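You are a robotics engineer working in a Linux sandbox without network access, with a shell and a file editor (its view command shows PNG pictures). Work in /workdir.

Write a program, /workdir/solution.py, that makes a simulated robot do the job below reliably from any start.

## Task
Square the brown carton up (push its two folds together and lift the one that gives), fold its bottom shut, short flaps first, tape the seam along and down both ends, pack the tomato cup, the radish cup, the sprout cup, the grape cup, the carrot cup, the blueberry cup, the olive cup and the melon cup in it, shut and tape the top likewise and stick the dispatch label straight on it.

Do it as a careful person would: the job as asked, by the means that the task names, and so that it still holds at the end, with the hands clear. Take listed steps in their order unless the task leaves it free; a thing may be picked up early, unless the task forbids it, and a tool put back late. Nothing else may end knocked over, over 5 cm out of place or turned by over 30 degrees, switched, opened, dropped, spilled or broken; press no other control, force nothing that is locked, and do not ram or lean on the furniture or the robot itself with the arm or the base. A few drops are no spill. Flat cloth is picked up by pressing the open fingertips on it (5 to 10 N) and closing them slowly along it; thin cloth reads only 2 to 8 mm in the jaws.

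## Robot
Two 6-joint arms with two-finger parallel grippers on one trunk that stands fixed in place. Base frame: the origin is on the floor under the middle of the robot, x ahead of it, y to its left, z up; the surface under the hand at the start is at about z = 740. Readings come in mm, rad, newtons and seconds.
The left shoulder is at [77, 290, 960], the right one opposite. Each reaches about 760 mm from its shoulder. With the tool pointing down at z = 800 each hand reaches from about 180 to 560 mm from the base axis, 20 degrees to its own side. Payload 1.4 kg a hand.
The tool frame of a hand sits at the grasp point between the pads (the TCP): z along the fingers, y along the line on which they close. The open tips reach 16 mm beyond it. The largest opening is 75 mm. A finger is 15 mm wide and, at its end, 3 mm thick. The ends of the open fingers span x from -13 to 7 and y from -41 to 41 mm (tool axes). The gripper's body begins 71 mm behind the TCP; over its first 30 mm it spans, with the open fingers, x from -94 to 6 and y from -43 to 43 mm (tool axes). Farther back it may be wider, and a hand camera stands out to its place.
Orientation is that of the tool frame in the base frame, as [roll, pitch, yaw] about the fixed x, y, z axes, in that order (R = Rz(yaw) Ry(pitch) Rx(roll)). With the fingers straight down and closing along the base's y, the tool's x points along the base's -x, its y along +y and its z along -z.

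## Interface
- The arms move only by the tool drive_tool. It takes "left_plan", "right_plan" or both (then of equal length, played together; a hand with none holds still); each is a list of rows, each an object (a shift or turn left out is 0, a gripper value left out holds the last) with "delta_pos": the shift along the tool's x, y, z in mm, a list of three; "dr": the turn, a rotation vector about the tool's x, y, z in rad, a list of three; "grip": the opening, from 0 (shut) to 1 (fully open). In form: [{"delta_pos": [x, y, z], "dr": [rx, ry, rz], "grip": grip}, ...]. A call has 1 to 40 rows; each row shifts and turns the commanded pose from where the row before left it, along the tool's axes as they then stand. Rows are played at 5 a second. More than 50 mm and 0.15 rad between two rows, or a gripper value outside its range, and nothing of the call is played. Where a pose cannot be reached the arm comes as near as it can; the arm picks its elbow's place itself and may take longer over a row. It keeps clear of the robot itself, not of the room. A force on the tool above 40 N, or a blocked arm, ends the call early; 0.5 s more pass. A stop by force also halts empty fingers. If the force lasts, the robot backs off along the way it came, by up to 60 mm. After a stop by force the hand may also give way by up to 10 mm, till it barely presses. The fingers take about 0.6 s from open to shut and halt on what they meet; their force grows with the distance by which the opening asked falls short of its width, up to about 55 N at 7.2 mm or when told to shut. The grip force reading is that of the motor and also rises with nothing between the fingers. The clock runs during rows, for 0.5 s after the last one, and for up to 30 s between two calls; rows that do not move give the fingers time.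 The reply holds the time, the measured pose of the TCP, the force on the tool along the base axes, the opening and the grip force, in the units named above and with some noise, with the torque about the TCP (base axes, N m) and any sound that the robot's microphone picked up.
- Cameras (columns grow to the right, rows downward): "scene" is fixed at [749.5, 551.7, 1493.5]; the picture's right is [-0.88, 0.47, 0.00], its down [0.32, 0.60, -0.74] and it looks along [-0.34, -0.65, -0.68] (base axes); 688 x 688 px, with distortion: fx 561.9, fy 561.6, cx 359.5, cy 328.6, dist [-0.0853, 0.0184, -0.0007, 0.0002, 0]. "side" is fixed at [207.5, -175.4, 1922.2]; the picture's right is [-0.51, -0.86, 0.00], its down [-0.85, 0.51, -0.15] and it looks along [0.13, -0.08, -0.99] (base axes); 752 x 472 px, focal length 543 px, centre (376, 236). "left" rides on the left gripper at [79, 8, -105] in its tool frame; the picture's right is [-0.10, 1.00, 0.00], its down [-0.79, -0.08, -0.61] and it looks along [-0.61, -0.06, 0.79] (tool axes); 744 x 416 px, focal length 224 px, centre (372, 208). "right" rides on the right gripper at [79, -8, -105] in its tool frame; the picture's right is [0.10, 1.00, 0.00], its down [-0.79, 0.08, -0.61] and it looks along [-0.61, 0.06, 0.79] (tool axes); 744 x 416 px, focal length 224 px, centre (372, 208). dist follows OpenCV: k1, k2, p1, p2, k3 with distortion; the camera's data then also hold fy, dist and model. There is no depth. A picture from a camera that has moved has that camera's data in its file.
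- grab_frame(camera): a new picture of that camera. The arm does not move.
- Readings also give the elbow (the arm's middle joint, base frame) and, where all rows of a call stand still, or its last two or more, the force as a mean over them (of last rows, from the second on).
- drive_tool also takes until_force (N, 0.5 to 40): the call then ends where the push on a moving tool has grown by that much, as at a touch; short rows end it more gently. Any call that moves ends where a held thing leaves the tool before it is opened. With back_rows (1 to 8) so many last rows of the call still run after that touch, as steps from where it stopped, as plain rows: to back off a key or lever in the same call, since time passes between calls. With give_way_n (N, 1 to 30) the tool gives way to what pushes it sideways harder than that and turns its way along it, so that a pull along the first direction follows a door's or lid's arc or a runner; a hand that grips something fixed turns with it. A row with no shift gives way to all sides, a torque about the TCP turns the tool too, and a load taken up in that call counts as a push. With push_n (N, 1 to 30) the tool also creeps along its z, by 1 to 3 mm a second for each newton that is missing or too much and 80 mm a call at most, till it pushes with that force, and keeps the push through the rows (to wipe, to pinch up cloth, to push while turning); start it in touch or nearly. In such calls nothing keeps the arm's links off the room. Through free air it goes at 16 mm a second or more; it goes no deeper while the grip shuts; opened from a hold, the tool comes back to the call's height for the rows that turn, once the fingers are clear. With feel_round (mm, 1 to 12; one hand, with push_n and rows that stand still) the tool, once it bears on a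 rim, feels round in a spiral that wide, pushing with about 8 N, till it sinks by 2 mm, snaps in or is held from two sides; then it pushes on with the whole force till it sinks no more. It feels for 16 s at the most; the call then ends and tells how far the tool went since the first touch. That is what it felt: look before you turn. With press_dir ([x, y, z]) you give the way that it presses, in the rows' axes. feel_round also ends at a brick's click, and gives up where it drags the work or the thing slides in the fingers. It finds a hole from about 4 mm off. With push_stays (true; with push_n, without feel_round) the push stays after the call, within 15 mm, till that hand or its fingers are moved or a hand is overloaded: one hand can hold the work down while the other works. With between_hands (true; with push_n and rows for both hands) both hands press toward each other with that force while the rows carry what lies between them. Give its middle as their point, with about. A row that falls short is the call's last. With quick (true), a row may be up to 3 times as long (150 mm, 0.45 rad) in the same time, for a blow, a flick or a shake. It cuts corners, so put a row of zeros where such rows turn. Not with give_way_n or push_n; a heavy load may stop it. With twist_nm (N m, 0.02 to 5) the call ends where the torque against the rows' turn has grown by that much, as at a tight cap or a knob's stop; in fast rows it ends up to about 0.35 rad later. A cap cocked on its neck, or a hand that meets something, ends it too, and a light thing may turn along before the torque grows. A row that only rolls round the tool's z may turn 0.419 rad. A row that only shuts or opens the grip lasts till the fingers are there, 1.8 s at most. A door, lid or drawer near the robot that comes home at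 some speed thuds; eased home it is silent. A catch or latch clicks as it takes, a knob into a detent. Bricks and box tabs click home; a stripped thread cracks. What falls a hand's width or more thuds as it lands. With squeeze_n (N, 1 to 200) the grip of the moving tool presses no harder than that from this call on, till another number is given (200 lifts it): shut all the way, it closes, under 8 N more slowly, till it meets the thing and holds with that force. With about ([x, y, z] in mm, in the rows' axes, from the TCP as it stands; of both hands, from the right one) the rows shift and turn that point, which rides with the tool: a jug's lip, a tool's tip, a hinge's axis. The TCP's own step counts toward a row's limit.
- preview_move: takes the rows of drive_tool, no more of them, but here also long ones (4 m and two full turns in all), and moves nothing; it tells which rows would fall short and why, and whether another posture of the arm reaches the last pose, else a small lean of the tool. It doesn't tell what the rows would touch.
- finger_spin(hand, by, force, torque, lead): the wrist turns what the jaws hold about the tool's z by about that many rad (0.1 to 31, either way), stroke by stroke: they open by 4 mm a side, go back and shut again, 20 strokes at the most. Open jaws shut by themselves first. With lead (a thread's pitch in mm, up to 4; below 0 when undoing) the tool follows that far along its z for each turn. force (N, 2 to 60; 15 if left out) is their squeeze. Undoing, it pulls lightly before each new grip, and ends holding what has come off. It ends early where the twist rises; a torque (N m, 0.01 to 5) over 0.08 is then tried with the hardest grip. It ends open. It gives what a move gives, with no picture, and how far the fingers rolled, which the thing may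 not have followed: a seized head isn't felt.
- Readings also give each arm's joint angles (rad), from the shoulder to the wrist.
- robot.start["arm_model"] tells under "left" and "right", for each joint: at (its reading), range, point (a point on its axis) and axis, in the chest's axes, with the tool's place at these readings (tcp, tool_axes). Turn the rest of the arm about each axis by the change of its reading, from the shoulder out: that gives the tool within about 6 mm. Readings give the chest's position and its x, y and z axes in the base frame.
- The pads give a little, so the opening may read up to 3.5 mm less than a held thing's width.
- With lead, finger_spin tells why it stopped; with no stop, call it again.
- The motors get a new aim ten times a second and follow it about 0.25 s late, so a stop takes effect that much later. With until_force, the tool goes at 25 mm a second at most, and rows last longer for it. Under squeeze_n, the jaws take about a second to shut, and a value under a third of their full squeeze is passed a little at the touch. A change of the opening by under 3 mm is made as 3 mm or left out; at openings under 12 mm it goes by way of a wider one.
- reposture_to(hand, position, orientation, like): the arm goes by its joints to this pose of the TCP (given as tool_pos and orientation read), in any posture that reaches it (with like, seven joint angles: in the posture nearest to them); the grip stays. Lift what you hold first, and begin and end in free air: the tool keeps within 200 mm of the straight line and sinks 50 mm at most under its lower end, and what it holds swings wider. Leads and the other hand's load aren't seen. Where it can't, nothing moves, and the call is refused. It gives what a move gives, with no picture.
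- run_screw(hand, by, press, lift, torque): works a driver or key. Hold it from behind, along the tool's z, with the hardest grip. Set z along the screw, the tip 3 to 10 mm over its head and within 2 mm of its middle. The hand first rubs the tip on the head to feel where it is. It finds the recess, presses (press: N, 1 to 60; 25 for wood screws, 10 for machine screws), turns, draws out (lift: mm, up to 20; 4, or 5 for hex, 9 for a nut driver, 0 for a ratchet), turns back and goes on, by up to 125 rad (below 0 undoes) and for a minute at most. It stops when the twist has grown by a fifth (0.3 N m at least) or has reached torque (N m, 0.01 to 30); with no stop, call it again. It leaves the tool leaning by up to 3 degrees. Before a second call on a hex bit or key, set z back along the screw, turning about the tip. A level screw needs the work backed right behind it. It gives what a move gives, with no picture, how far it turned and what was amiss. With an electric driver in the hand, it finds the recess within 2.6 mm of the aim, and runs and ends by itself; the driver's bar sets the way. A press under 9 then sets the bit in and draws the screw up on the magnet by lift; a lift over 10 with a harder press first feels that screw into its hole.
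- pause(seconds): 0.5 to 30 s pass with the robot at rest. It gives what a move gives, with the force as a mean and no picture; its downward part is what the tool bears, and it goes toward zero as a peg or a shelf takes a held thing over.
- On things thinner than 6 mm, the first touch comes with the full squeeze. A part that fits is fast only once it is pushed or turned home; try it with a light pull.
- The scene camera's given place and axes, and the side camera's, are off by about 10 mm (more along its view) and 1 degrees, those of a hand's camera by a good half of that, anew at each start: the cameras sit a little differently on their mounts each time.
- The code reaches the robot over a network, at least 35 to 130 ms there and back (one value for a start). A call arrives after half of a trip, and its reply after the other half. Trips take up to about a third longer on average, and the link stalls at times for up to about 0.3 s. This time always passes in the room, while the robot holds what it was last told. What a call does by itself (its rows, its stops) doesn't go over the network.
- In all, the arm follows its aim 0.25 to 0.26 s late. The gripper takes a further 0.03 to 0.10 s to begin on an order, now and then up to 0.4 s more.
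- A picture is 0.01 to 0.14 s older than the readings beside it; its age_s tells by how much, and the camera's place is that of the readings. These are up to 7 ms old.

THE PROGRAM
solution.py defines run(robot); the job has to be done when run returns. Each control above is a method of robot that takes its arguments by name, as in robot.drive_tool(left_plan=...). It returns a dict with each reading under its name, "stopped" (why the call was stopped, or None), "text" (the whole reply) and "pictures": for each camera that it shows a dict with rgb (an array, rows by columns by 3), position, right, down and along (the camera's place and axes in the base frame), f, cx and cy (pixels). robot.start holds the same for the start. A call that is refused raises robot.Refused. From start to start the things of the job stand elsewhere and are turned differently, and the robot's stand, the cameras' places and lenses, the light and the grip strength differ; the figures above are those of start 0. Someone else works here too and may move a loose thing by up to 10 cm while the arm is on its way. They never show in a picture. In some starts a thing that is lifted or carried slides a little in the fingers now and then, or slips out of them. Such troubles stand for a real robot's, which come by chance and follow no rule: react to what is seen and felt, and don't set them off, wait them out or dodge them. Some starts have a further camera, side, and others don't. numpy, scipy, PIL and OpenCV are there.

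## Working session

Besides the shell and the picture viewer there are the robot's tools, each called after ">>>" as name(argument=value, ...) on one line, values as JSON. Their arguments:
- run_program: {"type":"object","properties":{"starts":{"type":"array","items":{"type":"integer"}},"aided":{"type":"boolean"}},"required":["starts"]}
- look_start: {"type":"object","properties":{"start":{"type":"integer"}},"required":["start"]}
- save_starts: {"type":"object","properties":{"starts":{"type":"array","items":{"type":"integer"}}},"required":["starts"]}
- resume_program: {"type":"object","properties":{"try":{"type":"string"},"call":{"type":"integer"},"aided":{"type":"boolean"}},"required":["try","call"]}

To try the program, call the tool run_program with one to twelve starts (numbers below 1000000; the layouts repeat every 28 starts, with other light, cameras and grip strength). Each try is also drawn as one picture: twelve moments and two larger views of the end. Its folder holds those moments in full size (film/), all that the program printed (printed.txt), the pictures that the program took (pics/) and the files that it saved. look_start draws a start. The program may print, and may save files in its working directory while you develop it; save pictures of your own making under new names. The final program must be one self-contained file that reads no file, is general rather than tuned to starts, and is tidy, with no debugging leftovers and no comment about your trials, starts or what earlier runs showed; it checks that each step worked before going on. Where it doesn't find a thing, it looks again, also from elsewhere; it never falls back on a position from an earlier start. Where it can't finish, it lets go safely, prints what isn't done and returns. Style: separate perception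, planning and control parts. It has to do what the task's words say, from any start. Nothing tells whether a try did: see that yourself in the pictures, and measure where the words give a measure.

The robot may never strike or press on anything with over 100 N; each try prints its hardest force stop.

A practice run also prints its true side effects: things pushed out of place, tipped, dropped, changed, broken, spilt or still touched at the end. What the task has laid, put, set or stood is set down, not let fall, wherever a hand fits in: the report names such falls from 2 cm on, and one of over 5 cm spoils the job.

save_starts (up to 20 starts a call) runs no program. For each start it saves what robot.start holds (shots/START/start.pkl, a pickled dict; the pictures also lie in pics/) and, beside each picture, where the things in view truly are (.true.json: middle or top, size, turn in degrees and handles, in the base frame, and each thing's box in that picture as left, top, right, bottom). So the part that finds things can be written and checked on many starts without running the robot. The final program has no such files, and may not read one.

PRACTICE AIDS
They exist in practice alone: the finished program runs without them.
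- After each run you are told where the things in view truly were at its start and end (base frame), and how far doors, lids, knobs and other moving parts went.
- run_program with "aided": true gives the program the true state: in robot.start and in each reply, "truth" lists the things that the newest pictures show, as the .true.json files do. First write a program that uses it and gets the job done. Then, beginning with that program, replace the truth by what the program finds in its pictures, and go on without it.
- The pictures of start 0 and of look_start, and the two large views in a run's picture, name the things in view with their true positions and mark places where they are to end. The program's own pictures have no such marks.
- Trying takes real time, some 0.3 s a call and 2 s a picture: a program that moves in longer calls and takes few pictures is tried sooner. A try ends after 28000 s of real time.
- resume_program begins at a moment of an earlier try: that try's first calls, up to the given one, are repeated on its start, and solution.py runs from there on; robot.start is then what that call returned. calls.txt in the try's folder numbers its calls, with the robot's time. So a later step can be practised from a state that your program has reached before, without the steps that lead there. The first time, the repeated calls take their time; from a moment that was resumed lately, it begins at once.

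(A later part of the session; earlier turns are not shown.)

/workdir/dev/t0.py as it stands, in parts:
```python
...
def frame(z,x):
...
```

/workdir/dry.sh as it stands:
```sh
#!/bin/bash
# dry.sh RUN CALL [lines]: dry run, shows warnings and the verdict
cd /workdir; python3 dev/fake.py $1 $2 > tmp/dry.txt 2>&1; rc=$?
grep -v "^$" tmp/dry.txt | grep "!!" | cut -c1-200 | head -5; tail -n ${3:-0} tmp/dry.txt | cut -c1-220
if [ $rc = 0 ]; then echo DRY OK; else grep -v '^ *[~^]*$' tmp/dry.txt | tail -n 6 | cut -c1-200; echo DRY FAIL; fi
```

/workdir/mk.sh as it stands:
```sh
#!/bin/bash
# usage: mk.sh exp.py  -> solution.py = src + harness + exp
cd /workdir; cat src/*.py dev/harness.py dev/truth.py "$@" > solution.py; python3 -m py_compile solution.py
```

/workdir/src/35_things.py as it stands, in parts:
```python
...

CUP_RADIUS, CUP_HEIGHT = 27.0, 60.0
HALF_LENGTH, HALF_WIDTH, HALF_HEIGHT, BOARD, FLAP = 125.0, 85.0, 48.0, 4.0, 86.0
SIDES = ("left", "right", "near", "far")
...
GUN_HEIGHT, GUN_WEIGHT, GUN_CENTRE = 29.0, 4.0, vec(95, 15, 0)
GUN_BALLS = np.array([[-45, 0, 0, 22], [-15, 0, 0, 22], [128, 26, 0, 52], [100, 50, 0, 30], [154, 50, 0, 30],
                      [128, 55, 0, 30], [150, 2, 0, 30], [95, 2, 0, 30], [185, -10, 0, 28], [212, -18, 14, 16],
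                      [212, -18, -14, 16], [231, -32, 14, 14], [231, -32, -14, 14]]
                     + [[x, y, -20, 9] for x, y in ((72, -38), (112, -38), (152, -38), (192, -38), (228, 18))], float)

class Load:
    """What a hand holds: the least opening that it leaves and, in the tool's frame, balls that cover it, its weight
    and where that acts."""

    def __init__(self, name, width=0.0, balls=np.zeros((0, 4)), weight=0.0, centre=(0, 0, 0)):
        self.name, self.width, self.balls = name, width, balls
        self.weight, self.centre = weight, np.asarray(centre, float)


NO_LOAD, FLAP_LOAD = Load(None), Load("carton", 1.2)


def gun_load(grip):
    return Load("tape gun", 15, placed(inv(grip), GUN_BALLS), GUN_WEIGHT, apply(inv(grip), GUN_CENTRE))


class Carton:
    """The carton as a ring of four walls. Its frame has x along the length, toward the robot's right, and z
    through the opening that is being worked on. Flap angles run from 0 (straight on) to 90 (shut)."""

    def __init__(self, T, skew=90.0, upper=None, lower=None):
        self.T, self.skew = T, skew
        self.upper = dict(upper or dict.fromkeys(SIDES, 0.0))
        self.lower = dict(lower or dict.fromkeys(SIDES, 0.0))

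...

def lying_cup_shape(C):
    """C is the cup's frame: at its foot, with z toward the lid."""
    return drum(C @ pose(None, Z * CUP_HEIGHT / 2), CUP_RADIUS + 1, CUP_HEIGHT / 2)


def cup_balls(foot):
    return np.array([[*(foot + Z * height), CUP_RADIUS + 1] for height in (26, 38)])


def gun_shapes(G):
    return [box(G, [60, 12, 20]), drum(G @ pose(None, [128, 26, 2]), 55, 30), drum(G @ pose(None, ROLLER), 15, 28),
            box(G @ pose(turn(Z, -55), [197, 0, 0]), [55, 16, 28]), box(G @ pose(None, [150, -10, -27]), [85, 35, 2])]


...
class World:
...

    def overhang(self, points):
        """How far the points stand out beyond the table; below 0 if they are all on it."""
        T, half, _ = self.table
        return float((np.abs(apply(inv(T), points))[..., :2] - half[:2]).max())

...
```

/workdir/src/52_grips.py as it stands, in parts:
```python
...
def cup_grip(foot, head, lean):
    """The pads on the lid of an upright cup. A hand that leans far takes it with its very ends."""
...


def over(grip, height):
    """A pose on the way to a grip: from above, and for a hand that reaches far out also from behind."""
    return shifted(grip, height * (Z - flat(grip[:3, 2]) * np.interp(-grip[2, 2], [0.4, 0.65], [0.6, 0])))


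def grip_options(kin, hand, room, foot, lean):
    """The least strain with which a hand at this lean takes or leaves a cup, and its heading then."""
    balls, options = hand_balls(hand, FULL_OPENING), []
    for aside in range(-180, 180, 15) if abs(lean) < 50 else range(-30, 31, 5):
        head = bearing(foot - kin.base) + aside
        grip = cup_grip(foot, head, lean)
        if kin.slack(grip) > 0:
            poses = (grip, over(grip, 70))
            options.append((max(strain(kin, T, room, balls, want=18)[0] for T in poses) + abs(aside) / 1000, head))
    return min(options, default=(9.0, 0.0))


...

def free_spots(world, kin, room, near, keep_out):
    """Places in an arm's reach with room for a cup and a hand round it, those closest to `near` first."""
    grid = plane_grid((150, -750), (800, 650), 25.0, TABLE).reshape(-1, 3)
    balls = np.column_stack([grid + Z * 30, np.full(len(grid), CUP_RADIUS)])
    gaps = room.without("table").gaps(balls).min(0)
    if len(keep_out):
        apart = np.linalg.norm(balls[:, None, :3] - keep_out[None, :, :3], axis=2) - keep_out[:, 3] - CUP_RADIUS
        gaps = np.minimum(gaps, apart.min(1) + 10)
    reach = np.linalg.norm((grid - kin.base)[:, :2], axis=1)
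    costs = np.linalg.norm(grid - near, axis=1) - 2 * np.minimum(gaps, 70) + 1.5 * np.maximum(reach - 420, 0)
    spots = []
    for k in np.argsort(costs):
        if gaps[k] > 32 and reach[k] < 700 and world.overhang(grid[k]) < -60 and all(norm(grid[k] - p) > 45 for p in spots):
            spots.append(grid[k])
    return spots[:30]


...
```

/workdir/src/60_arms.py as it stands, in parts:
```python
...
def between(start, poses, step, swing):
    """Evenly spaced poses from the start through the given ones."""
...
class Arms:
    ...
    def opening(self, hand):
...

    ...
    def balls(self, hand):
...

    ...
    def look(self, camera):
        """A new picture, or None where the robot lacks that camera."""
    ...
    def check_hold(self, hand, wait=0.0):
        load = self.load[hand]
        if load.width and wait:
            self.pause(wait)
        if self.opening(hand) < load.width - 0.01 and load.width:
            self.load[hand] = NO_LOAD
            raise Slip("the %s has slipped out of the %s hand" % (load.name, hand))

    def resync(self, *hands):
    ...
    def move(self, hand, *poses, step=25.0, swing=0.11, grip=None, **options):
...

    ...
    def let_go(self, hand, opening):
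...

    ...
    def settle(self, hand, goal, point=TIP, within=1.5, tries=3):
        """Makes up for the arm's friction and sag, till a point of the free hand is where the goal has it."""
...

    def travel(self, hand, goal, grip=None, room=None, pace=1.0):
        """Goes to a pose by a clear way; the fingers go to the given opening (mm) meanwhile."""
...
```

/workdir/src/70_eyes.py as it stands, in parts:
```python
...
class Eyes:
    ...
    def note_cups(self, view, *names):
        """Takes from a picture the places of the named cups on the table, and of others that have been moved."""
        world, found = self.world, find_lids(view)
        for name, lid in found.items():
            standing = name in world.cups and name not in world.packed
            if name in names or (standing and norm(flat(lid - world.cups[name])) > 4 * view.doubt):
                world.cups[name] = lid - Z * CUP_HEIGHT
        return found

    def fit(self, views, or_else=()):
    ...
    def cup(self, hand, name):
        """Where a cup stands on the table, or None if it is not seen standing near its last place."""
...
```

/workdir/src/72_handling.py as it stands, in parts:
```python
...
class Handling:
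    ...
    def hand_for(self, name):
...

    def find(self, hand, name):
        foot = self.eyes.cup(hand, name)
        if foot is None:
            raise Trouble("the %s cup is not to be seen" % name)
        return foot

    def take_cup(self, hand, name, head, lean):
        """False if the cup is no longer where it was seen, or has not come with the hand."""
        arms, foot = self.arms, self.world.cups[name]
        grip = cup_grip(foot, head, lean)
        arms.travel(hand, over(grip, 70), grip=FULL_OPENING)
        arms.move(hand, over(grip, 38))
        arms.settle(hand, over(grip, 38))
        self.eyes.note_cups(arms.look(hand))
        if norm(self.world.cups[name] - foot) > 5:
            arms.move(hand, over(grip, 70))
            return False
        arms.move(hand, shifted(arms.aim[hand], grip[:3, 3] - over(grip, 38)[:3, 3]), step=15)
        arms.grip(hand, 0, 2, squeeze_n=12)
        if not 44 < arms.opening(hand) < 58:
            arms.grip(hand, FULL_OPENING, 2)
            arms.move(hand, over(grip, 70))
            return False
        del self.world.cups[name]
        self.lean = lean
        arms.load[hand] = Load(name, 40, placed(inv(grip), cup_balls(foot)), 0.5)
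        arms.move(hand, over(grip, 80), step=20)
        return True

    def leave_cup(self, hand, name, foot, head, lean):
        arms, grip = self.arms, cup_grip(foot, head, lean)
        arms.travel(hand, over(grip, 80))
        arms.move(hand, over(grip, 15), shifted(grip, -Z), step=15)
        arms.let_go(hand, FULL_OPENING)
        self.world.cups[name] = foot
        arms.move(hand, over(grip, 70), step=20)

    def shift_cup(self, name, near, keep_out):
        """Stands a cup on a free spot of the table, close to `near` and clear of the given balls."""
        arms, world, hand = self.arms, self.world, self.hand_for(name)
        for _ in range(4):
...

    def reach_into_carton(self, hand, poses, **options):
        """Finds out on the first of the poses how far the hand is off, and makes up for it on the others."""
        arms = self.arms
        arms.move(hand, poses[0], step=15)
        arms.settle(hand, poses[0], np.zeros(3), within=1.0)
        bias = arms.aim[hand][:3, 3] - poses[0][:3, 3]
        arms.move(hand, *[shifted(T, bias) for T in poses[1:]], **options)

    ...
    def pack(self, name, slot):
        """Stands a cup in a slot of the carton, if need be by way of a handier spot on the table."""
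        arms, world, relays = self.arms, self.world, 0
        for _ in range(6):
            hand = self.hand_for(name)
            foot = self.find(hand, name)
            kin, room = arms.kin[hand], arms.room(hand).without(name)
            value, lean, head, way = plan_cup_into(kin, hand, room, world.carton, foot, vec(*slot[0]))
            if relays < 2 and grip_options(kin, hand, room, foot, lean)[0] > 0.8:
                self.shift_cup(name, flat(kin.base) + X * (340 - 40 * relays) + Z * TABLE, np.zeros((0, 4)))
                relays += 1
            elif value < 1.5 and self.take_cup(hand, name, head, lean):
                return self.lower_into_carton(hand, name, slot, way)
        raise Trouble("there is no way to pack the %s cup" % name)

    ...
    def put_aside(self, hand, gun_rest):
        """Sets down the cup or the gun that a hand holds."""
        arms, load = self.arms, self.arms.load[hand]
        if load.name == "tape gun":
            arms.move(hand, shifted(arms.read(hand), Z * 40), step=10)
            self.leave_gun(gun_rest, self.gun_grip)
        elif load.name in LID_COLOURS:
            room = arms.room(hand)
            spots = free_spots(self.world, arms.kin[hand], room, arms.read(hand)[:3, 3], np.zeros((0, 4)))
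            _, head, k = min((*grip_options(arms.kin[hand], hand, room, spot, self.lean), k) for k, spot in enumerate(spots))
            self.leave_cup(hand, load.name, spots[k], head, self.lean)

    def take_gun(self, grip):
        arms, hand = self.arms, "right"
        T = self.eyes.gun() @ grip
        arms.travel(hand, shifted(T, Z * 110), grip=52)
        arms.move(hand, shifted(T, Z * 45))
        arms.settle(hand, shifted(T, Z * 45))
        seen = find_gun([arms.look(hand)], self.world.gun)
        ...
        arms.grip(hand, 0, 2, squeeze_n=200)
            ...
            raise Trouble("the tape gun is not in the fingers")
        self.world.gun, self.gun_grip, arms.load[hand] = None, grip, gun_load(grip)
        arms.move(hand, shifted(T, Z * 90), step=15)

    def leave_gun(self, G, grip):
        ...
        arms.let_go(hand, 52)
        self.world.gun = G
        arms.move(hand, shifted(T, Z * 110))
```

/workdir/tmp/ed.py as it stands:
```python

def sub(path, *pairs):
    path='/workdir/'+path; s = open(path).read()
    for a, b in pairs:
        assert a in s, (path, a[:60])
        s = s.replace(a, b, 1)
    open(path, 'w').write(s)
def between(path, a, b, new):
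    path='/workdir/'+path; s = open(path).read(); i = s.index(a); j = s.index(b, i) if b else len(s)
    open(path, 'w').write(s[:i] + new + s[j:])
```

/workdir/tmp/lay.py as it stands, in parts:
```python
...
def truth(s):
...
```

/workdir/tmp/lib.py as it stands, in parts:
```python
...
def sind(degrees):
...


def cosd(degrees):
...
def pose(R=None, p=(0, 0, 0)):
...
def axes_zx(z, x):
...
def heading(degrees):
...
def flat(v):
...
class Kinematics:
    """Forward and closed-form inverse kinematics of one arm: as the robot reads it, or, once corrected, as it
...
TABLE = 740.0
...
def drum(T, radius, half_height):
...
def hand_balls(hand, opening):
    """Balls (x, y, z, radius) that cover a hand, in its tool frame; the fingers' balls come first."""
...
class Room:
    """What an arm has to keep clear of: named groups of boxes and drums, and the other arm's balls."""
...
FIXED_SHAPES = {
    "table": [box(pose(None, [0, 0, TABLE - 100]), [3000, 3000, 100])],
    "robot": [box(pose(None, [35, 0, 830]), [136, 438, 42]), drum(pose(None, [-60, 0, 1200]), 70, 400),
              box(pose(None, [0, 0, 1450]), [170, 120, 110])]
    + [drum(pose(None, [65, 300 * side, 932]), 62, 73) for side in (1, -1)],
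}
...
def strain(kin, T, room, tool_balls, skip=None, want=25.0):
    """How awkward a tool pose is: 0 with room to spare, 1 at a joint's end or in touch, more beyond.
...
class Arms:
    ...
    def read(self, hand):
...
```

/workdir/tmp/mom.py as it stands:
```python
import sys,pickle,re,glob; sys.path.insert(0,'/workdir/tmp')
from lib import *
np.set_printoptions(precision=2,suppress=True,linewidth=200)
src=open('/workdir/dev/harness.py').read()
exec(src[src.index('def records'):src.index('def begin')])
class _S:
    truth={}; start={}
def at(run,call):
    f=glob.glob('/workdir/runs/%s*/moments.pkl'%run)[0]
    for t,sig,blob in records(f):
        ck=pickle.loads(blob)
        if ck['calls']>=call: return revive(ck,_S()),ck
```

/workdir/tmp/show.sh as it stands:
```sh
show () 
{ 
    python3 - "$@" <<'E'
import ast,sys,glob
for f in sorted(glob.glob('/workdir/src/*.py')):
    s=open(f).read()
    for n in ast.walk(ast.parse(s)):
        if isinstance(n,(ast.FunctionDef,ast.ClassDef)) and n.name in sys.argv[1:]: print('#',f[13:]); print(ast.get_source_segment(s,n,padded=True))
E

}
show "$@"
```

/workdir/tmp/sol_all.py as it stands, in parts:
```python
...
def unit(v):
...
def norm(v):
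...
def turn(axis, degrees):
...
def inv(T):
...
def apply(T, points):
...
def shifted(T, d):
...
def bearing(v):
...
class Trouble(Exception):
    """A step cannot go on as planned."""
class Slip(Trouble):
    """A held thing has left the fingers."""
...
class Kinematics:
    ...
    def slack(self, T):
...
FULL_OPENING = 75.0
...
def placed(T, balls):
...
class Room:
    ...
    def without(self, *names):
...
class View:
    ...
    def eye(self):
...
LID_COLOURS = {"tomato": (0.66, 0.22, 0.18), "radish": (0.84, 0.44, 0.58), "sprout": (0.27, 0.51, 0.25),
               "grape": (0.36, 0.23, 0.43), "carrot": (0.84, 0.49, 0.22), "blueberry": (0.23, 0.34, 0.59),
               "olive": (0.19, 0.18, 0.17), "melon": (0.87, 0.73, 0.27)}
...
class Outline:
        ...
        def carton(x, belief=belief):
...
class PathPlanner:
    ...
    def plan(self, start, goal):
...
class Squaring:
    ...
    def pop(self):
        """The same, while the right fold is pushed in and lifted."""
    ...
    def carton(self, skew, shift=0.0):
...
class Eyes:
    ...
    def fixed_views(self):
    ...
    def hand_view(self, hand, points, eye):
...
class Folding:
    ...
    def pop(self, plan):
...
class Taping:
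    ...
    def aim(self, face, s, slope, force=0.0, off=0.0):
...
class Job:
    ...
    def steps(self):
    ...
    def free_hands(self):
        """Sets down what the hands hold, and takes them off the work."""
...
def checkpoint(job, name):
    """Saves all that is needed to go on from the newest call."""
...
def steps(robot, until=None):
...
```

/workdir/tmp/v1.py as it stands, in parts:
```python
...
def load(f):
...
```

```bash
cd /workdir && cat > tmp/e.py <<'EOF'
exec(open('/workdir/tmp/ed.py').read())
sub('src/35_things.py', ('''def lying_cup_shape(C):
    """C is the cup's frame: at its foot, with z toward the lid."""
    return drum(C @ pose(None, Z * CUP_HEIGHT / 2), CUP_RADIUS + 1, CUP_HEIGHT / 2)
''','''def lying_cup(middle, way):
    """The frame of a cup on its side: at its foot, with z toward the lid, which faces the given way, and x downward."""
    axis = heading(way) * cosd(CUP_TAPER) + Z * sind(CUP_TAPER)
    return pose(axes_zx(axis, -Z), flat(middle) + Z * (TABLE + CUP_RADIUS - 3) - axis * CUP_HEIGHT / 2)


def lying_cup_shape(C):
    return drum(C @ pose(None, Z * CUP_HEIGHT / 2), CUP_RADIUS + 1, CUP_HEIGHT / 2)
'''), ("CUP_RADIUS, CUP_HEIGHT = 27.0, 60.0", "CUP_RADIUS, CUP_HEIGHT, CUP_TAPER = 27.0, 60.0, 6.0"))
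sub('src/52_grips.py', ('''def over(grip, height):''','''def side_grip(C, lean):
    """The pads on the lid of a lying cup, such that the hand has this lean once the cup stands."""
    return C @ cup_grip(np.zeros(3), 0 if lean > 0 else 180, lean)


def over(grip, height):'''))
EOF
python3 tmp/e.py; cat src/*.py > tmp/lib.py; bash tmp/show.sh axes_zx; cat > tmp/t5.py <<'EOF'
import sys,time,pickle; sys.path.insert(0,'/workdir/tmp')
exec(open('/workdir/tmp/mom.py').read())
st=pickle.load(open('/workdir/shots/0/start.pkl','rb'))
kin=Kinematics(st,'left'); room=Room(dict(FIXED_SHAPES)); hand='left'; balls=hand_balls(hand,75)
def gs(g): return max(strain(kin,T,room,balls,want=14)[0] for T in (g,over(g,70)))
print('set-down', {l:[round(grip_options(kin,hand,room,flat(kin.base)+heading(20)*r+Z*TABLE,l)[0],1) for r in (220,280,340,400,460,520,580)] for l in (-66,-58,-50,-42,-35,35,42,50,58,66)})
for r in (250,330,410,490,570,650):
    p=flat(kin.base)+heading(20)*r; row=[]
    for way in range(0,181,20):
        C=lying_cup(p,20+way)
        v={l:gs(side_grip(C,l)) for l in (-66,-58,-50,-42,-35,35,42,50,58,66)}; a=min(v,key=v.get)
        w={l:gs(side_grip(C,l)) for l in [s*k for s in (1,-1) for k in range(30,141,10)]}; b=min(w,key=w.get)
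        row.append('%3d:%.1f/%4d:%.1f'%(a,min(v[a],9),b,min(w[b],9)))
    print(r,' '.join(row))
EOF
python3 tmp/t5.py
```

```text
# 10_geometry.py
def axes_zx(z, x):
    z = unit(z)
    x = unit(np.asarray(x, float) - z * np.dot(x, z))
    return np.column_stack([x, cross(z, x), z])
set-down {-66: [9.0, 9.0, 9.0, 9.0, 9.0, 9.0, 9.0], -58: [1.6, 9.0, 9.0, 9.0, 9.0, 9.0, 9.0], -50: [1.1, 9.0, 9.0, 9.0, 9.0, 9.0, 9.0], -42: [0.1, 0.1, 0.1, 0.1, 0.1, 0.1, 0.8], -35: [0.1, 0.1, 0.1, 0.1, 0.1, 0.1, 0.8], 35: [0.1, 0.0, 0.0, 0.0, 0.0, 0.0, 0.0], 42: [0.1, 0.0, 0.0, 0.0, 0.0, 0.0, 0.0], 50: [9.0, 0.5, 0.0, 0.0, 0.0, 0.0, 0.0], 58: [9.0, 0.8, 0.1, 0.0, 0.0, 0.0, 0.0], 66: [9.0, 0.9, 0.6, 0.6, 0.6, 0.6, 0.6]}
250  66:0.0/  70:0.0  66:0.0/  70:0.0  66:0.0/  60:0.0  58:0.0/  60:0.0  50:0.0/  50:0.0 -66:0.0/  60:0.0 -66:0.0/ -50:0.0 -35:1.8/ -90:0.0  66:2.4/-100:0.0 -66:3.2/ -90:0.0
330  66:0.6/  80:0.0  66:0.5/  80:0.0  66:0.3/  80:0.0  66:0.0/  70:0.0  50:0.0/  50:0.0 -66:0.0/  50:0.0 -66:0.0/  50:0.0 -66:0.0/ -50:0.0 -66:0.0/ -50:0.0 -66:0.0/ -50:0.0
410 -58:4.1/  90:0.0 -66:3.2/  90:0.0 -66:2.3/  90:0.0  66:0.7/  80:0.0  66:0.0/  70:0.0 -66:0.0/  50:0.0 -66:0.0/ -50:0.0 -66:0.0/ -50:0.0 -66:0.0/ -50:0.0 -66:0.0/ -50:0.0
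490  58:8.7/ 100:0.0  58:8.7/ 100:0.0  58:8.6/ 100:0.0 -66:8.6/ 100:0.0 -66:0.7/ 110:0.0 -58:0.0/  50:0.0 -66:0.0/ -50:0.0 -66:0.0/ -50:0.0 -66:0.0/ -50:0.0 -66:0.0/ -50:0.0
570  58:9.0/ 120:0.0  58:9.0/ 120:0.0  58:9.0/ 120:0.0  58:9.0/ 130:0.0  58:9.0/-140:9.0  66:8.9/ -90:8.9 -42:0.0/ -40:0.0 -58:0.0/ -50:0.0 -58:0.0/ -50:0.0 -66:0.0/ -50:0.0
650  58:9.0/ 130:0.8  58:9.0/ 140:1.0  58:9.0/ 140:1.0  58:9.0/-140:9.0  58:9.0/-140:9.0 -66:9.0/ -90:9.0 -66:9.0/ -70:9.0 -35:0.1/ -40:0.8 -42:0.0/ -40:0.0 -42:0.0/ -40:0.0
```

```bash
cd /workdir && cat > tmp/e.py <<'EOF'
exec(open('/workdir/tmp/ed.py').read())
between('src/52_grips.py', 'def grip_options(', 'def free_spots(', '''def grip_strain(kin, hand, room, grip):
    if kin.slack(grip) <= 0:
        return 9.0
    return max(strain(kin, T, room, hand_balls(hand, FULL_OPENING), want=18)[0] for T in (grip, over(grip, 70)))


def grip_options(kin, hand, room, foot, lean):
    """The least strain with which a hand at this lean takes or leaves a cup, and its heading then."""
    radial, asides = bearing(foot - kin.base), range(-180, 180, 15) if abs(lean) < 50 else range(-30, 31, 5)
    return min((grip_strain(kin, hand, room, cup_grip(foot, radial + aside, lean)) + abs(aside) / 1000, radial + aside)
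               for aside in asides)


def best_move(kin, hand, room, takes, spots):
    """Given ways (strain, heading) to take a cup, by lean: the best (strain, lean, heading, spot, heading there) by
    which to stand it on one of the spots."""
    plans = []
    for lean, (value, head) in takes.items():
        for rank, spot in enumerate(spots if value < 1 else []):
            there, last = grip_options(kin, hand, room, spot, lean)
            plans.append((max(value, there) + abs(lean) / 250 + rank / 40, lean, head, spot, last))
            if there < 0.3:
                break
    return min(plans, key=lambda plan: plan[0], default=(9.0,))


def plan_cup_move(kin, hand, room, foot, spots):
    takes = {lean: grip_options(kin, hand, room, foot, lean) for lean in (-15, 0, 15, 30, 42, 52, 60, 66, 69)}
    return best_move(kin, hand, room, takes, spots)


def righting_grips(kin, hand, room, C):
    return {lean: (grip_strain(kin, hand, room, side_grip(C, lean)), None) for lean in (-45, -38, 42, 50, 58, 66)}


def plan_lying_move(kin, hand, room, C, spots):
    """The best (strain, lean, new frame) by which to lay a cup that cannot be stood up where it lies so that it can."""
    takes = {lean: grip_strain(kin, hand, room, side_grip(C, lean)) for size in range(40, 141, 10) for lean in (size, -size)}
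    goals = [(min(value for value, _ in righting_grips(kin, hand, room, G).values()) + rank / 40, G)
             for rank, spot in enumerate(spots[:8]) for way in range(0, 360, 30) for G in [lying_cup(spot, way)]]
    plans = [(max(value, takes[lean], grip_strain(kin, hand, room, side_grip(G, lean))) + abs(abs(lean) - 90) / 200, lean, G)
             for value, G in sorted(goals, key=lambda goal: goal[0])[:25] for lean in takes if takes[lean] < 1]
    return min(plans, key=lambda plan: plan[0], default=(9.0,))


''')
between('src/72_handling.py', '    def find(self', '    def reach_into_carton(', '''    def find(self, hand, name):
        """Where a cup stands. One that has fallen over is stood up first."""
        for _ in range(5):
            foot = self.eyes.cup(hand, name)
            if foot is not None:
                return foot
            self.right_cup(hand, name, self.eyes.fallen_cup(hand, name))
        raise Trouble("the %s cup does not stand" % name)

    def hover(self, hand, grip):
        self.arms.travel(hand, over(grip, 70), grip=FULL_OPENING)
        self.arms.move(hand, over(grip, 38))
        self.arms.settle(hand, over(grip, 38))

    def lift_cup(self, hand, name, C, grip, lean):
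        """From where the hand hovers. False if the fingers have not met the lid."""
        arms = self.arms
        arms.move(hand, shifted(arms.aim[hand], grip[:3, 3] - over(grip, 38)[:3, 3]), step=15)
        arms.grip(hand, 0, 2, squeeze_n=12)
        if not 44 < arms.opening(hand) < 58:
            arms.grip(hand, FULL_OPENING, 2)
            arms.move(hand, over(grip, 70))
            return False
        self.world.taken(name)
        self.lean, arms.load[hand] = lean, cup_load(name, inv(C) @ grip)
        arms.move(hand, over(grip, 80), step=20)
        return True

    def take_cup(self, hand, name, head, lean):
        """False if the cup is no longer where it was seen, or has not come with the hand."""
        foot = self.world.cups[name]
        grip = cup_grip(foot, head, lean)
        self.hover(hand, grip)
        self.eyes.note_cups(self.arms.look(hand))
        if norm(self.world.cups[name] - foot) > 5:
            self.arms.move(hand, over(grip, 70))
            return False
        return self.lift_cup(hand, name, pose(None, foot), grip, lean)

    def leave_cup(self, hand, name, C, grip):
        arms = self.arms
        arms.travel(hand, over(grip, 80))
        arms.move(hand, over(grip, 15), shifted(grip, -Z), step=15)
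        arms.let_go(hand, FULL_OPENING)
        self.world.left(name, C)
        arms.move(hand, over(grip, 70), step=20)

    def stand_cup(self, hand, name, foot, head):
        self.leave_cup(hand, name, pose(None, foot), cup_grip(foot, head, self.lean))

    def right_cup(self, hand, name, C):
        """Stands a lying cup up or, where the hand cannot do that, lays it so that it can."""
        kin, room = self.arms.kin[hand], self.arms.room(hand).without(name)
        spots = free_spots(self.world, kin, room, handy_spot(kin), np.zeros((0, 4)))
        righting = best_move(kin, hand, room, righting_grips(kin, hand, room, C), spots)
        value, *plan = righting if righting[0] < 1.1 else plan_lying_move(kin, hand, room, C, spots)
        if value > 1.3:
            raise Trouble("there is no way to stand the %s cup up" % name)
        grip = side_grip(C, plan[0])
        self.hover(hand, grip)
        if not self.lift_cup(hand, name, C, grip, plan[0]):
            return
        if righting[0] < 1.1:
            self.stand_cup(hand, name, *plan[2:])
        else:
            self.leave_cup(hand, name, plan[1], side_grip(plan[1], plan[0]))

    def shift_cup(self, name, near, keep_out):
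        """Stands a cup on a free spot of the table, close to `near` and clear of the given balls."""
        arms, world, hand = self.arms, self.world, self.hand_for(name)
        for _ in range(4):
            foot = self.find(hand, name)
            room = arms.room(hand).without(name)
            value, *plan = plan_cup_move(arms.kin[hand], hand, room, foot, free_spots(world, arms.kin[hand], room, near, keep_out))
            if value > 1.3:
                break
            lean, head, spot, last = plan
            if self.take_cup(hand, name, head, lean):
                return self.stand_cup(hand, name, spot, last)
        raise Trouble("there is no way to move the %s cup" % name)

''')
sub('src/72_handling.py', ("flat(kin.base) + X * (340 - 40 * relays) + Z * TABLE", "handy_spot(kin) - X * 40 * relays"),
    ("self.leave_cup(hand, load.name, spots[k], head, self.lean)", "self.stand_cup(hand, load.name, spots[k], head)"),
    ('''        self.world.gun, self.gun_grip, arms.load[hand] = None, grip, gun_load(grip)
''','''        self.world.taken("tape gun")
        self.gun_grip, arms.load[hand] = grip, gun_load(grip)
'''), ("        self.world.gun = G\n", "        self.world.left(\"tape gun\", G)\n"))
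sub('src/52_grips.py', ("def free_spots(", '''def handy_spot(kin):
    return flat(kin.base) + X * 340 + Z * TABLE


def free_spots('''))
between('src/35_things.py', 'class Load:', 'class Carton:', '''class Load:
    """What a hand holds: the least opening that it leaves, the grip and the balls that cover it in its own frame, its
    weight and where that acts. All is kept in the tool's frame."""

    def __init__(self, name, width=0.0, grip=np.eye(4), balls=np.zeros((0, 4)), weight=0.0, centre=(0, 0, 0)):
        self.name, self.width, self.weight, self.frame = name, width, weight, inv(grip)
        self.balls, self.centre = placed(self.frame, balls), apply(self.frame, centre)


NO_LOAD, FLAP_LOAD = Load(None), Load("carton", 1.2)


def gun_load(grip):
    return Load("tape gun", 15, grip, GUN_BALLS, GUN_WEIGHT, GUN_CENTRE)


def cup_load(name, grip):
    return Load(name, 40, grip, CUP_BALLS, 0.5, Z * CUP_HEIGHT / 2)


''')
between('src/35_things.py', 'def cup_balls(', 'def gun_shapes(', '')
sub('src/35_things.py', ("HALF_LENGTH, HALF_WIDTH, HALF_HEIGHT, BOARD", "CUP_BALLS = np.array([[0, 0, height, CUP_RADIUS + 1] for height in (26, 38)])\nHALF_LENGTH, HALF_WIDTH, HALF_HEIGHT, BOARD"),
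('''    def overhang(self, points):''','''    def taken(self, name):
        if name == "tape gun":
            self.gun = None
        for things in (self.cups, self.fallen):
            things.pop(name, None)

    def left(self, name, T):
        """Notes a thing as left on the table, at or below a pose of its frame."""
        if name == "tape gun":
            self.gun = pose(turn(Z, bearing(T[:3, 0])), flat(T[:3, 3]) + Z * (TABLE + GUN_HEIGHT))
        elif name in LID_COLOURS:
            self.cups[name] = flat(apply(T, Z * CUP_HEIGHT / 2)) + Z * TABLE
            if T[2, 2] < 0.5:
                self.fallen[name] = lying_cup(self.cups[name], bearing(T[:3, 2]))

    def overhang(self, points):'''))
sub('src/60_arms.py', ('''            self.load[hand] = NO_LOAD
            raise Slip(''','''            self.load[hand] = NO_LOAD
            self.world.left(load.name, self.read(hand) @ load.frame)
            raise Slip('''))
sub('src/70_eyes.py', ('''                world.cups[name] = lid - Z * CUP_HEIGHT
        return found''','''                world.cups[name] = lid - Z * CUP_HEIGHT
                world.fallen.pop(name, None)
        return found'''))
EOF
python3 tmp/e.py; grep -n "Load(\|cup_balls\|\.load\[" src/7[468]*.py src/5*.py; grep -n "HELD" dev/fake.py | cut -c1-260
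```

```text
src/74_carton_work.py:85:        arms.load[hand] = FLAP_LOAD
src/78_labelling.py:25:        arms.load["right"] = Load("label", 0, np.array([[-5, -10, 65, 42.0]]))
src/78_labelling.py:27:        arms.load["right"] = NO_LOAD
7:HELD={'take_cup':51,'take_gun':22,'stand_up':2.7,'slide':2.7,'take_lying_cup':46}
34:                if 'grip' in r: self.s[h+'_opening']=r['grip']*75 or next((HELD[f.name] for f in traceback.extract_stack()[::-1][:9] if f.name in HELD),0)
```

```bash
cd /workdir && sed -i 's/Load("label", 0, np.array(\[\[-5, -10, 65, 42.0\]\]))/Load("label", balls=np.array([[-5, -10, 65, 42.0]]))/' src/78_labelling.py && sed -i "s/^HELD=.*/HELD={'lift_cup':51,'take_gun':22,'stand_up':2.7,'slide':2.7}/" dev/fake.py && cat > dev/x13.py <<'EOF'


def lay_cup(job, name, random):
    """dev: lays an upright cup on its side"""
    H, arms, world = job.handling, job.arms, job.world
    hand = H.hand_for(name); foot = H.find(hand, name); kin, room = arms.kin[hand], arms.room(hand).without(name)
    spots = free_spots(world, kin, room, foot, np.zeros((0, 4)))[:12]; plans = []
    for lean in (-42, 50, 58, 66):
        value, head = grip_options(kin, hand, room, foot, lean)
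        if value < 0.8:
            for spot in spots:
                for way in range(0, 360, 20):
                    C = lying_cup(spot, way + random.uniform(-10, 10))
                    if grip_strain(kin, hand, room, side_grip(C, lean)) < 0.5: plans.append((lean, head, C))
    if not plans: return None
    lean, head, C = plans[random.integers(len(plans))]
    if H.take_cup(hand, name, head, lean):
        H.leave_cup(hand, name, C, side_grip(C, lean))
        return hand, C


def run(robot):
    spy, job = steps(robot, "survey")
    random = np.random.default_rng(int(abs(job.world.carton.T[0, 3]) * 7))
    for name in LID_COLOURS:
        try:
            r = lay_cup(job, name, random)
        except Trouble as e:
            print(name, e); job.free_hands(); r = job.handling.hand_for(name), None
        if r:
            hand, C = r; p = job.world.cups[name]; back = unit(flat(job.arms.kin[hand].base - p))
            for eye in (p + back * 130 + Z * 310, p + back * 40 + Z * 190):
                v = job.eyes.hand_view(hand, p, eye)
            job.eyes.fixed_views(); t = spy.truth.get(name + " cup")
            print(name, spy.calls, None if C is None else (apply(C, Z * 30).round(), round(bearing(C[:3, 2]))), t and (t["centre"], t["yaw"], t["tilt"]))
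    checkpoint(job, "survey")
EOF
./mk.sh dev/x13.py && ./dry.sh start 5 10
```

```text
[survey 2] tomato 21 (array([400., 350., 764.]), 109) ([211.0, 199.0, 770.0], -89.0, 0)
radish 41 (array([ 225., -600.,  764.]), -153) ([240.0, -665.0, 770.0], -138.0, 0)
sprout 61 (array([625., 400., 764.]), 151) ([317.0, 260.0, 770.0], 127.0, 0)
grape 80 (array([275., 300., 764.]), 112) ([232.0, 356.0, 770.0], 128.0, 0)
carrot 99 (array([300., 425., 764.]), 76) ([565.0, -40.0, 770.0], -180.0, 0)
blueberry 118 (array([550., 325., 764.]), 117) ([604.0, 282.0, 770.0], 138.0, 0)
olive 137 (array([375., 250., 764.]), -69) ([500.0, 235.0, 770.0], 29.0, 0)
melon 156 (array([625., 250., 764.]), -123) ([632.0, 164.0, 770.0], 107.0, 0)
[survey 156] t=194
DRY OK
```

>>> run_program(starts=[196,61,94,11], aided=true)

```text
start 196: the program ran to its end; ended at 387 s after 219 calls; force stops 0; side effects: none; picture: runs/113_start196/film.png
truly, at the start (base frame, mm): brown carton middle [383.0, -72.0, 742.0], turned -83.0 degrees; tomato cup middle [296.0, 189.0, 770.0], turned -66.0 degrees; brown carton inside top [341.0, -77.0, 828.0], turned -83.0 degrees; radish cup middle [264.0, -634.0, 770.0], turned -117.0 degrees; sprout cup middle [413.0, 146.0, 770.0], turned 91.0 degrees; grape cup middle [600.0, 62.0, 770.0], turned -28.0 degrees; carrot cup middle [525.0, 180.0, 770.0], turned 127.0 degrees; blueberry cup middle [469.0, 275.0, 770.0], turned 0.0 degrees; olive cup middle [654.0, 269.0, 770.0], turned -64.0 degrees; melon cup middle [579.0, -77.0, 770.0], turned 51.0 degrees; dispatch label middle [389.0, -591.0, 815.0], turned -86.0 degrees; brown carton left wall middle [378.0, -32.0, 749.0], turned to 2.0 degrees (shut 90.0, open 0.0); brown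 carton left bottom flap middle [291.0, -44.0, 749.0], turned to 0.0 degrees (shut 90.0, open 0.0); brown carton front bottom flap middle [292.0, -84.0, 742.0], turned to 0.0 degrees (shut 90.0, open 0.0); brown carton back bottom flap middle [314.0, -252.0, 752.0], turned to 0.0 degrees (shut 90.0, open 0.0); brown carton left top flap middle [465.0, -21.0, 749.0], turned to 0.0 degrees (shut 90.0, open 0.0)
truly, at the end (base frame, mm): brown carton middle [383.0, -72.0, 742.0], turned -83.0 degrees; tomato cup middle [348.0, 345.0, 764.0], turned 55.0 degrees; brown carton inside top [341.0, -77.0, 828.0], turned -83.0 degrees; radish cup middle [255.0, -633.0, 764.0], turned 144.0 degrees; sprout cup middle [403.0, 149.0, 764.0], turned -22.0 degrees; grape cup middle [287.0, 130.0, 764.0], turned -165.0 degrees; carrot cup middle [472.0, 395.0, 764.0], turned -138.0 degrees; blueberry cup middle [380.0, 255.0, 764.0], turned -126.0 degrees; olive cup middle [575.0, 270.0, 764.0], turned -137.0 degrees; melon cup middle [527.0, 201.0, 764.0], turned -8.0 degrees; dispatch label middle [389.0, -591.0, 815.0], turned -86.0 degrees; brown carton left top flap middle [465.0, -21.0, 749.0], turned to 0.0 degrees (shut 90.0, open 0.0); brown carton front top flap middle [474.0, -60.0, 742.0], turned to 0.0 degrees (shut 90.0, open 0.0); brown carton left wall middle [378.0, -32.0, 749.0], turned to 2.0 degrees (shut 90.0, open 0.0); brown carton left bottom flap middle [291.0, -44.0, 749.0], turned to 0.0 degrees (shut 90.0, open 0.0); leaflet middle [774.0, -119.0, 873.0], turned -90.0 degrees
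truly, parts that move: brown carton left wall turns from 90 (shut) to 0 (open) degrees: 2 at the start, 2 to 2 on the way, 2 at the end; brown carton left bottom flap turns from 90 (shut) to 0 (open) degrees: 0 at the start, 0 to 0 on the way, 0 at the end; brown carton front bottom flap turns from 90 (shut) to 0 (open) degrees: 0 at the start, 0 to 0 on the way, 0 at the end; brown carton back bottom flap turns from 90 (shut) to 0 (open) degrees: 0 at the start, 0 to 0 on the way, 0 at the end; brown carton left top flap turns from 90 (shut) to 0 (open) degrees: 0 at the start, 0 to 0 on the way, 0 at the end; brown carton back wall turns from 90 (shut) to 0 (open) degrees: 178 at the start, 178 to 178 on the way, 178 at the end; brown carton front top flap turns from 90 (shut) to 0 (open) degrees: 0 at the start, 0 to 0 on the way, 0 at the end; brown carton back top flap turns from 90 (shut) to 0 (open) degrees: 0 at the start, 0 to 0 on the way, 0 at the end
[survey 58] tomato 78 (array([350., 350., 764.]), 123) ([348.0, 345.0, 764.0], 55.0, 84)
radish 100 (array([ 250., -625.,  764.]), -129) ([255.0, -633.0, 764.0], 144.0, 84)
sprout 121 (array([400., 150., 764.]), -115) ([403.0, 149.0, 764.0], -22.0, 84)
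grape 140 (array([275., 125., 764.]), -90) ([287.0, 130.0, 764.0], -165.0, 84)
carrot 160 (array([475., 400., 764.]), 126) ([472.0, 395.0, 764.0], -138.0, 84)
blueberry 179 (array([375., 250., 764.]), -73) ([380.0, 255.0, 764.0], -126.0, 84)
olive 199 (array([575., 275., 764.]), -116) ([575.0, 270.0, 764.0], -137.0, 84)
melon 219 (array([525., 200., 764.]), -102) ([527.0, 201.0, 764.0], -8.0, 84)
[survey 219]

start 61: the program ran to its end; ended at 379 s after 201 calls; force stops 0; side effects: none; picture: runs/113_start61/film.png
truly, at the start (base frame, mm): brown carton middle [366.0, 57.0, 742.0], turned -105.0 degrees; tomato cup middle [211.0, 199.0, 770.0], turned -89.0 degrees; brown carton inside top [325.0, 68.0, 828.0], turned -105.0 degrees; radish cup middle [240.0, -665.0, 770.0], turned -138.0 degrees; sprout cup middle [317.0, 260.0, 770.0], turned 127.0 degrees; grape cup middle [232.0, 356.0, 770.0], turned 128.0 degrees; carrot cup middle [565.0, -39.0, 770.0], turned -180.0 degrees; blueberry cup middle [604.0, 282.0, 770.0], turned 138.0 degrees; olive cup middle [500.0, 235.0, 770.0], turned 29.0 degrees; melon cup middle [632.0, 164.0, 770.0], turned 107.0 degrees; dispatch label middle [389.0, -623.0, 815.0], turned -72.0 degrees; red tape gun middle [354.0, -441.0, 769.0], turned 10.0 degrees; label feeder middle [413.0, -615.0, 777.0], turned -72.0 degrees; brown carton right wall middle [311.0, -146.0, 745.0], turned to 2.0 degrees (shut 90.0, open 0.0); brown carton right top flap middle [396.0, -169.0, 745.0], turned to -0.0 degrees (shut 90.0, open 0.0); brown carton right bottom flap middle [227.0, -123.0, 745.0], turned to -0.0 degrees (shut 90.0, open 0.0)
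truly, at the end (base frame, mm): tomato cup middle [211.0, 199.0, 770.0], turned -89.0 degrees; brown carton inside top [325.0, 68.0, 828.0], turned -105.0 degrees; radish cup middle [279.0, -554.0, 764.0], turned 116.0 degrees; sprout cup middle [440.0, 395.0, 764.0], turned -120.0 degrees; grape cup middle [248.0, 330.0, 770.0], turned 122.0 degrees; carrot cup middle [351.0, 277.0, 764.0], turned 177.0 degrees; blueberry cup middle [466.0, 309.0, 764.0], turned -171.0 degrees; olive cup middle [484.0, 223.0, 764.0], turned 153.0 degrees; melon cup middle [675.0, 296.0, 764.0], turned -47.0 degrees; dispatch label middle [389.0, -623.0, 815.0], turned -72.0 degrees; red tape gun middle [354.0, -441.0, 769.0], turned 10.0 degrees; label feeder middle [413.0, -615.0, 777.0], turned -72.0 degrees; brown carton left top flap middle [461.0, 73.0, 749.0], turned to 0.0 degrees (shut 90.0, open 0.0); door lever middle [872.0, 662.0, 1021.0], turned to -0.0 degrees (shut 0.0, open 40.0); brown carton left wall middle [377.0, 95.0, 749.0], turned to 2.0 degrees (shut 90.0, open 0.0); brown carton front top flap middle [454.0, 33.0, 742.0], turned to 0.0 degrees (shut 90.0, open 0.0)
truly, parts that move: brown carton right wall turns from 90 (shut) to 0 (open) degrees: 2 at the start, 2 to 2 on the way, 2 at the end; brown carton right top flap turns from 90 (shut) to 0 (open) degrees: -0 at the start, -0 to -0 on the way, -0 at the end; brown carton right bottom flap turns from 90 (shut) to 0 (open) degrees: -0 at the start, -0 to -0 on the way, -0 at the end; brown carton left bottom flap turns from 90 (shut) to 0 (open) degrees: 0 at the start, 0 to 0 on the way, 0 at the end; brown carton left wall turns from 90 (shut) to 0 (open) degrees: 2 at the start, 2 to 2 on the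 way, 2 at the end; brown carton front bottom flap turns from 90 (shut) to 0 (open) degrees: 0 at the start, 0 to 0 on the way, 0 at the end; brown carton left top flap turns from 90 (shut) to 0 (open) degrees: 0 at the start, 0 to 0 on the way, 0 at the end; brown carton front top flap turns from 90 (shut) to 0 (open) degrees: 0 at the start, 0 to 0 on the way, 0 at the end
[survey 58] radish 90 (array([ 275., -550.,  764.]), -155) ([279.0, -554.0, 764.0], 116.0, 84)
sprout 111 (array([450., 400., 764.]), -165) ([451.0, 400.0, 764.0], -88.0, 84)
carrot 140 (array([350., 275., 764.]), -90) ([351.0, 277.0, 764.0], 177.0, 84)
blueberry 159 (array([500., 350., 764.]), 100) ([466.0, 309.0, 764.0], -171.0, 84)
olive 181 (array([475., 225., 764.]), -122) ([484.0, 223.0, 764.0], 153.0, 84)
melon 201 (array([675., 300., 764.]), -133) ([675.0, 296.0, 764.0], -47.0, 84)
[survey 201]

start 94: the program ran to its end; ended at 380 s after 205 calls; force stops 0; side effects: none; picture: runs/113_start94/film.png
truly, at the start (base frame, mm): brown carton middle [485.0, 65.0, 742.0], turned -90.0 degrees; tomato cup middle [374.0, 297.0, 770.0], turned 28.0 degrees; brown carton inside top [443.0, 65.0, 828.0], turned -90.0 degrees; radish cup middle [534.0, -580.0, 770.0], turned 1.0 degrees; sprout cup middle [373.0, 399.0, 770.0], turned 3.0 degrees; grape cup middle [672.0, 159.0, 770.0], turned 95.0 degrees; carrot cup middle [452.0, 387.0, 770.0], turned 155.0 degrees; blueberry cup middle [649.0, 358.0, 770.0], turned -7.0 degrees; olive cup middle [700.0, 28.0, 770.0], turned -163.0 degrees; melon cup middle [806.0, 327.0, 770.0], turned -148.0 degrees; dispatch label middle [560.0, -475.0, 815.0], turned -90.0 degrees; brown carton back bottom flap middle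 [394.0, -105.0, 752.0], turned to 0.0 degrees (shut 90.0, open 0.0); brown carton front bottom flap middle [394.0, 65.0, 742.0], turned to 0.0 degrees (shut 90.0, open 0.0); brown carton left bottom flap middle [398.0, 105.0, 749.0], turned to 0.0 degrees (shut 90.0, open 0.0); brown carton back wall middle [485.0, -105.0, 752.0], turned to 178.0 degrees (shut 90.0, open 0.0); brown carton left wall middle [485.0, 105.0, 749.0], turned to 2.0 degrees (shut 90.0, open 0.0)
truly, at the end (base frame, mm): brown carton middle [485.0, 65.0, 742.0], turned -90.0 degrees; tomato cup middle [373.0, 496.0, 764.0], turned 93.0 degrees; brown carton inside top [443.0, 65.0, 828.0], turned -90.0 degrees; radish cup middle [424.0, -503.0, 764.0], turned 88.0 degrees; sprout cup middle [375.0, 301.0, 764.0], turned 30.0 degrees; grape cup middle [534.0, 476.0, 764.0], turned -146.0 degrees; carrot cup middle [496.0, 300.0, 764.0], turned 125.0 degrees; blueberry cup middle [447.0, 396.0, 764.0], turned 70.0 degrees; olive cup middle [579.0, 244.0, 764.0], turned 162.0 degrees; melon cup middle [806.0, 327.0, 770.0], turned -148.0 degrees; dispatch label middle [560.0, -475.0, 815.0], turned -90.0 degrees; brown carton left top flap middle [572.0, 105.0, 749.0], turned to 0.0 degrees (shut 90.0, open 0.0); brown carton front top flap middle [576.0, 65.0, 742.0], turned to 0.0 degrees (shut 90.0, open 0.0); brown carton left wall middle [485.0, 105.0, 749.0], turned to 2.0 degrees (shut 90.0, open 0.0)
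truly, parts that move: brown carton back bottom flap turns from 90 (shut) to 0 (open) degrees: 0 at the start, 0 to 0 on the way, 0 at the end; brown carton front bottom flap turns from 90 (shut) to 0 (open) degrees: 0 at the start, 0 to 0 on the way, 0 at the end; brown carton left bottom flap turns from 90 (shut) to 0 (open) degrees: 0 at the start, 0 to 0 on the way, 0 at the end; brown carton back wall turns from 90 (shut) to 0 (open) degrees: 178 at the start, 178 to 178 on the way, 178 at the end; brown carton left wall turns from 90 (shut) to 0 (open) degrees: 2 at the start, 2 to 2 on the way, 2 at the end; brown carton left top flap turns from 90 (shut) to 0 (open) degrees: 0 at the start, 0 to 0 on the way, 0 at the end; brown carton front top flap turns from 90 (shut) to 0 (open) degrees: 0 at the start, 0 to 0 on the way, 0 at the end; brown carton right bottom flap turns from 90 (shut) to 0 (open) degrees: -0 at the start, -0 to -0 on the way, -0 at the end
[survey 58] tomato 78 (array([375., 500., 764.]), 147) ([373.0, 496.0, 764.0], 93.0, 84)
radish 99 (array([ 425., -500.,  764.]), 168) ([424.0, -503.0, 764.0], 88.0, 84)
sprout 120 (array([375., 300., 764.]), 114) ([375.0, 301.0, 764.0], 30.0, 84)
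grape 142 (array([525., 475., 764.]), 120) ([534.0, 476.0, 764.0], -146.0, 84)
carrot 161 (array([500., 300., 764.]), -138) ([496.0, 300.0, 764.0], 125.0, 84)
blueberry 182 (array([450., 400., 764.]), 132) ([447.0, 396.0, 764.0], 70.0, 84)
olive 203 (array([575., 250., 764.]), -104) ([579.0, 244.0, 764.0], 162.0, 84)
[survey 205]

start 11: the program ran to its end; ended at 412 s after 223 calls; force stops 0; side effects: none; picture: runs/113_start11/film.png
truly, at the start (base frame, mm): brown carton middle [435.0, 65.0, 742.0], turned -90.0 degrees; tomato cup middle [408.0, 251.0, 770.0], turned 72.0 degrees; brown carton inside top [393.0, 65.0, 828.0], turned -90.0 degrees; radish cup middle [323.0, -532.0, 770.0], turned 174.0 degrees; sprout cup middle [404.0, 373.0, 770.0], turned 97.0 degrees; grape cup middle [504.0, 273.0, 770.0], turned 157.0 degrees; carrot cup middle [660.0, 352.0, 770.0], turned 110.0 degrees; blueberry cup middle [569.0, 384.0, 770.0], turned 164.0 degrees; olive cup middle [620.0, 210.0, 770.0], turned -94.0 degrees; melon cup middle [778.0, 278.0, 770.0], turned -145.0 degrees; dispatch label middle [510.0, -475.0, 815.0], turned -90.0 degrees; brown carton back bottom flap middle [344.0, -105.0, 752.0], turned to 0.0 degrees (shut 90.0, open 0.0); brown carton front bottom flap middle [344.0, 65.0, 742.0], turned to 0.0 degrees (shut 90.0, open 0.0); brown carton left bottom flap middle [348.0, 105.0, 749.0], turned to 0.0 degrees (shut 90.0, open 0.0); brown carton back wall middle [435.0, -105.0, 752.0], turned to 178.0 degrees (shut 90.0, open 0.0); brown carton left wall middle [435.0, 105.0, 749.0], turned to 2.0 degrees (shut 90.0, open 0.0)
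truly, at the end (base frame, mm): brown carton middle [435.0, 65.0, 742.0], turned -90.0 degrees; tomato cup middle [352.0, 277.0, 764.0], turned 22.0 degrees; brown carton inside top [393.0, 65.0, 828.0], turned -90.0 degrees; radish cup middle [371.0, -542.0, 764.0], turned 107.0 degrees; sprout cup middle [322.0, 400.0, 764.0], turned -145.0 degrees; grape cup middle [421.0, 498.0, 764.0], turned 163.0 degrees; carrot cup middle [527.0, 279.0, 764.0], turned -5.0 degrees; blueberry cup middle [543.0, 491.0, 764.0], turned 34.0 degrees; olive cup middle [625.0, 222.0, 764.0], turned 79.0 degrees; melon cup middle [451.0, 373.0, 764.0], turned 10.0 degrees; dispatch label middle [510.0, -475.0, 815.0], turned -90.0 degrees; brown carton left top flap middle [522.0, 105.0, 749.0], turned to 0.0 degrees (shut 90.0, open 0.0); brown carton left wall middle [435.0, 105.0, 749.0], turned to 2.0 degrees (shut 90.0, open 0.0); brown carton left bottom flap middle [348.0, 105.0, 749.0], turned to 0.0 degrees (shut 90.0, open 0.0); brown carton front top flap middle [526.0, 65.0, 742.0], turned to 0.0 degrees (shut 90.0, open 0.0); brown carton front bottom flap middle [344.0, 65.0, 742.0], turned to 0.0 degrees (shut 90.0, open 0.0)
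truly, parts that move: brown carton back bottom flap turns from 90 (shut) to 0 (open) degrees: 0 at the start, 0 to 0 on the way, 0 at the end; brown carton front bottom flap turns from 90 (shut) to 0 (open) degrees: 0 at the start, 0 to 0 on the way, 0 at the end; brown carton left bottom flap turns from 90 (shut) to 0 (open) degrees: 0 at the start, 0 to 0 on the way, 0 at the end; brown carton back wall turns from 90 (shut) to 0 (open) degrees: 178 at the start, 178 to 178 on the way, 178 at the end; brown carton left wall turns from 90 (shut) to 0 (open) degrees: 2 at the start, 2 to 2 on the way, 2 at the end; brown carton left top flap turns from 90 (shut) to 0 (open) degrees: 0 at the start, 0 to 0 on the way, 0 at the end; brown carton front top flap turns from 90 (shut) to 0 (open) degrees: 0 at the start, 0 to 0 on the way, 0 at the end; brown carton right bottom flap turns from 90 (shut) to 0 (open) degrees: -0 at the start, -0 to -0 on the way, -0 at the end
[survey 58] tomato 78 (array([350., 275., 764.]), -70) ([352.0, 277.0, 764.0], 22.0, 84)
radish 100 (array([ 375., -550.,  764.]), -148) ([371.0, -542.0, 764.0], 107.0, 84)
sprout 122 (array([325., 400., 764.]), 122) ([322.0, 400.0, 764.0], -145.0, 84)
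grape 142 (array([425., 500., 764.]), -70) ([421.0, 498.0, 764.0], 163.0, 84)
carrot 163 (array([525., 275., 764.]), -96) ([527.0, 279.0, 764.0], -5.0, 84)
blueberry 182 (array([550., 500., 764.]), 134) ([543.0, 491.0, 764.0], 34.0, 84)
olive 202 (array([625., 225., 764.]), -180) ([625.0, 222.0, 764.0], 79.0, 84)
melon 223 (array([450., 375., 764.]), 106) ([451.0, 373.0, 764.0], 10.0, 84)
[survey 223]
```

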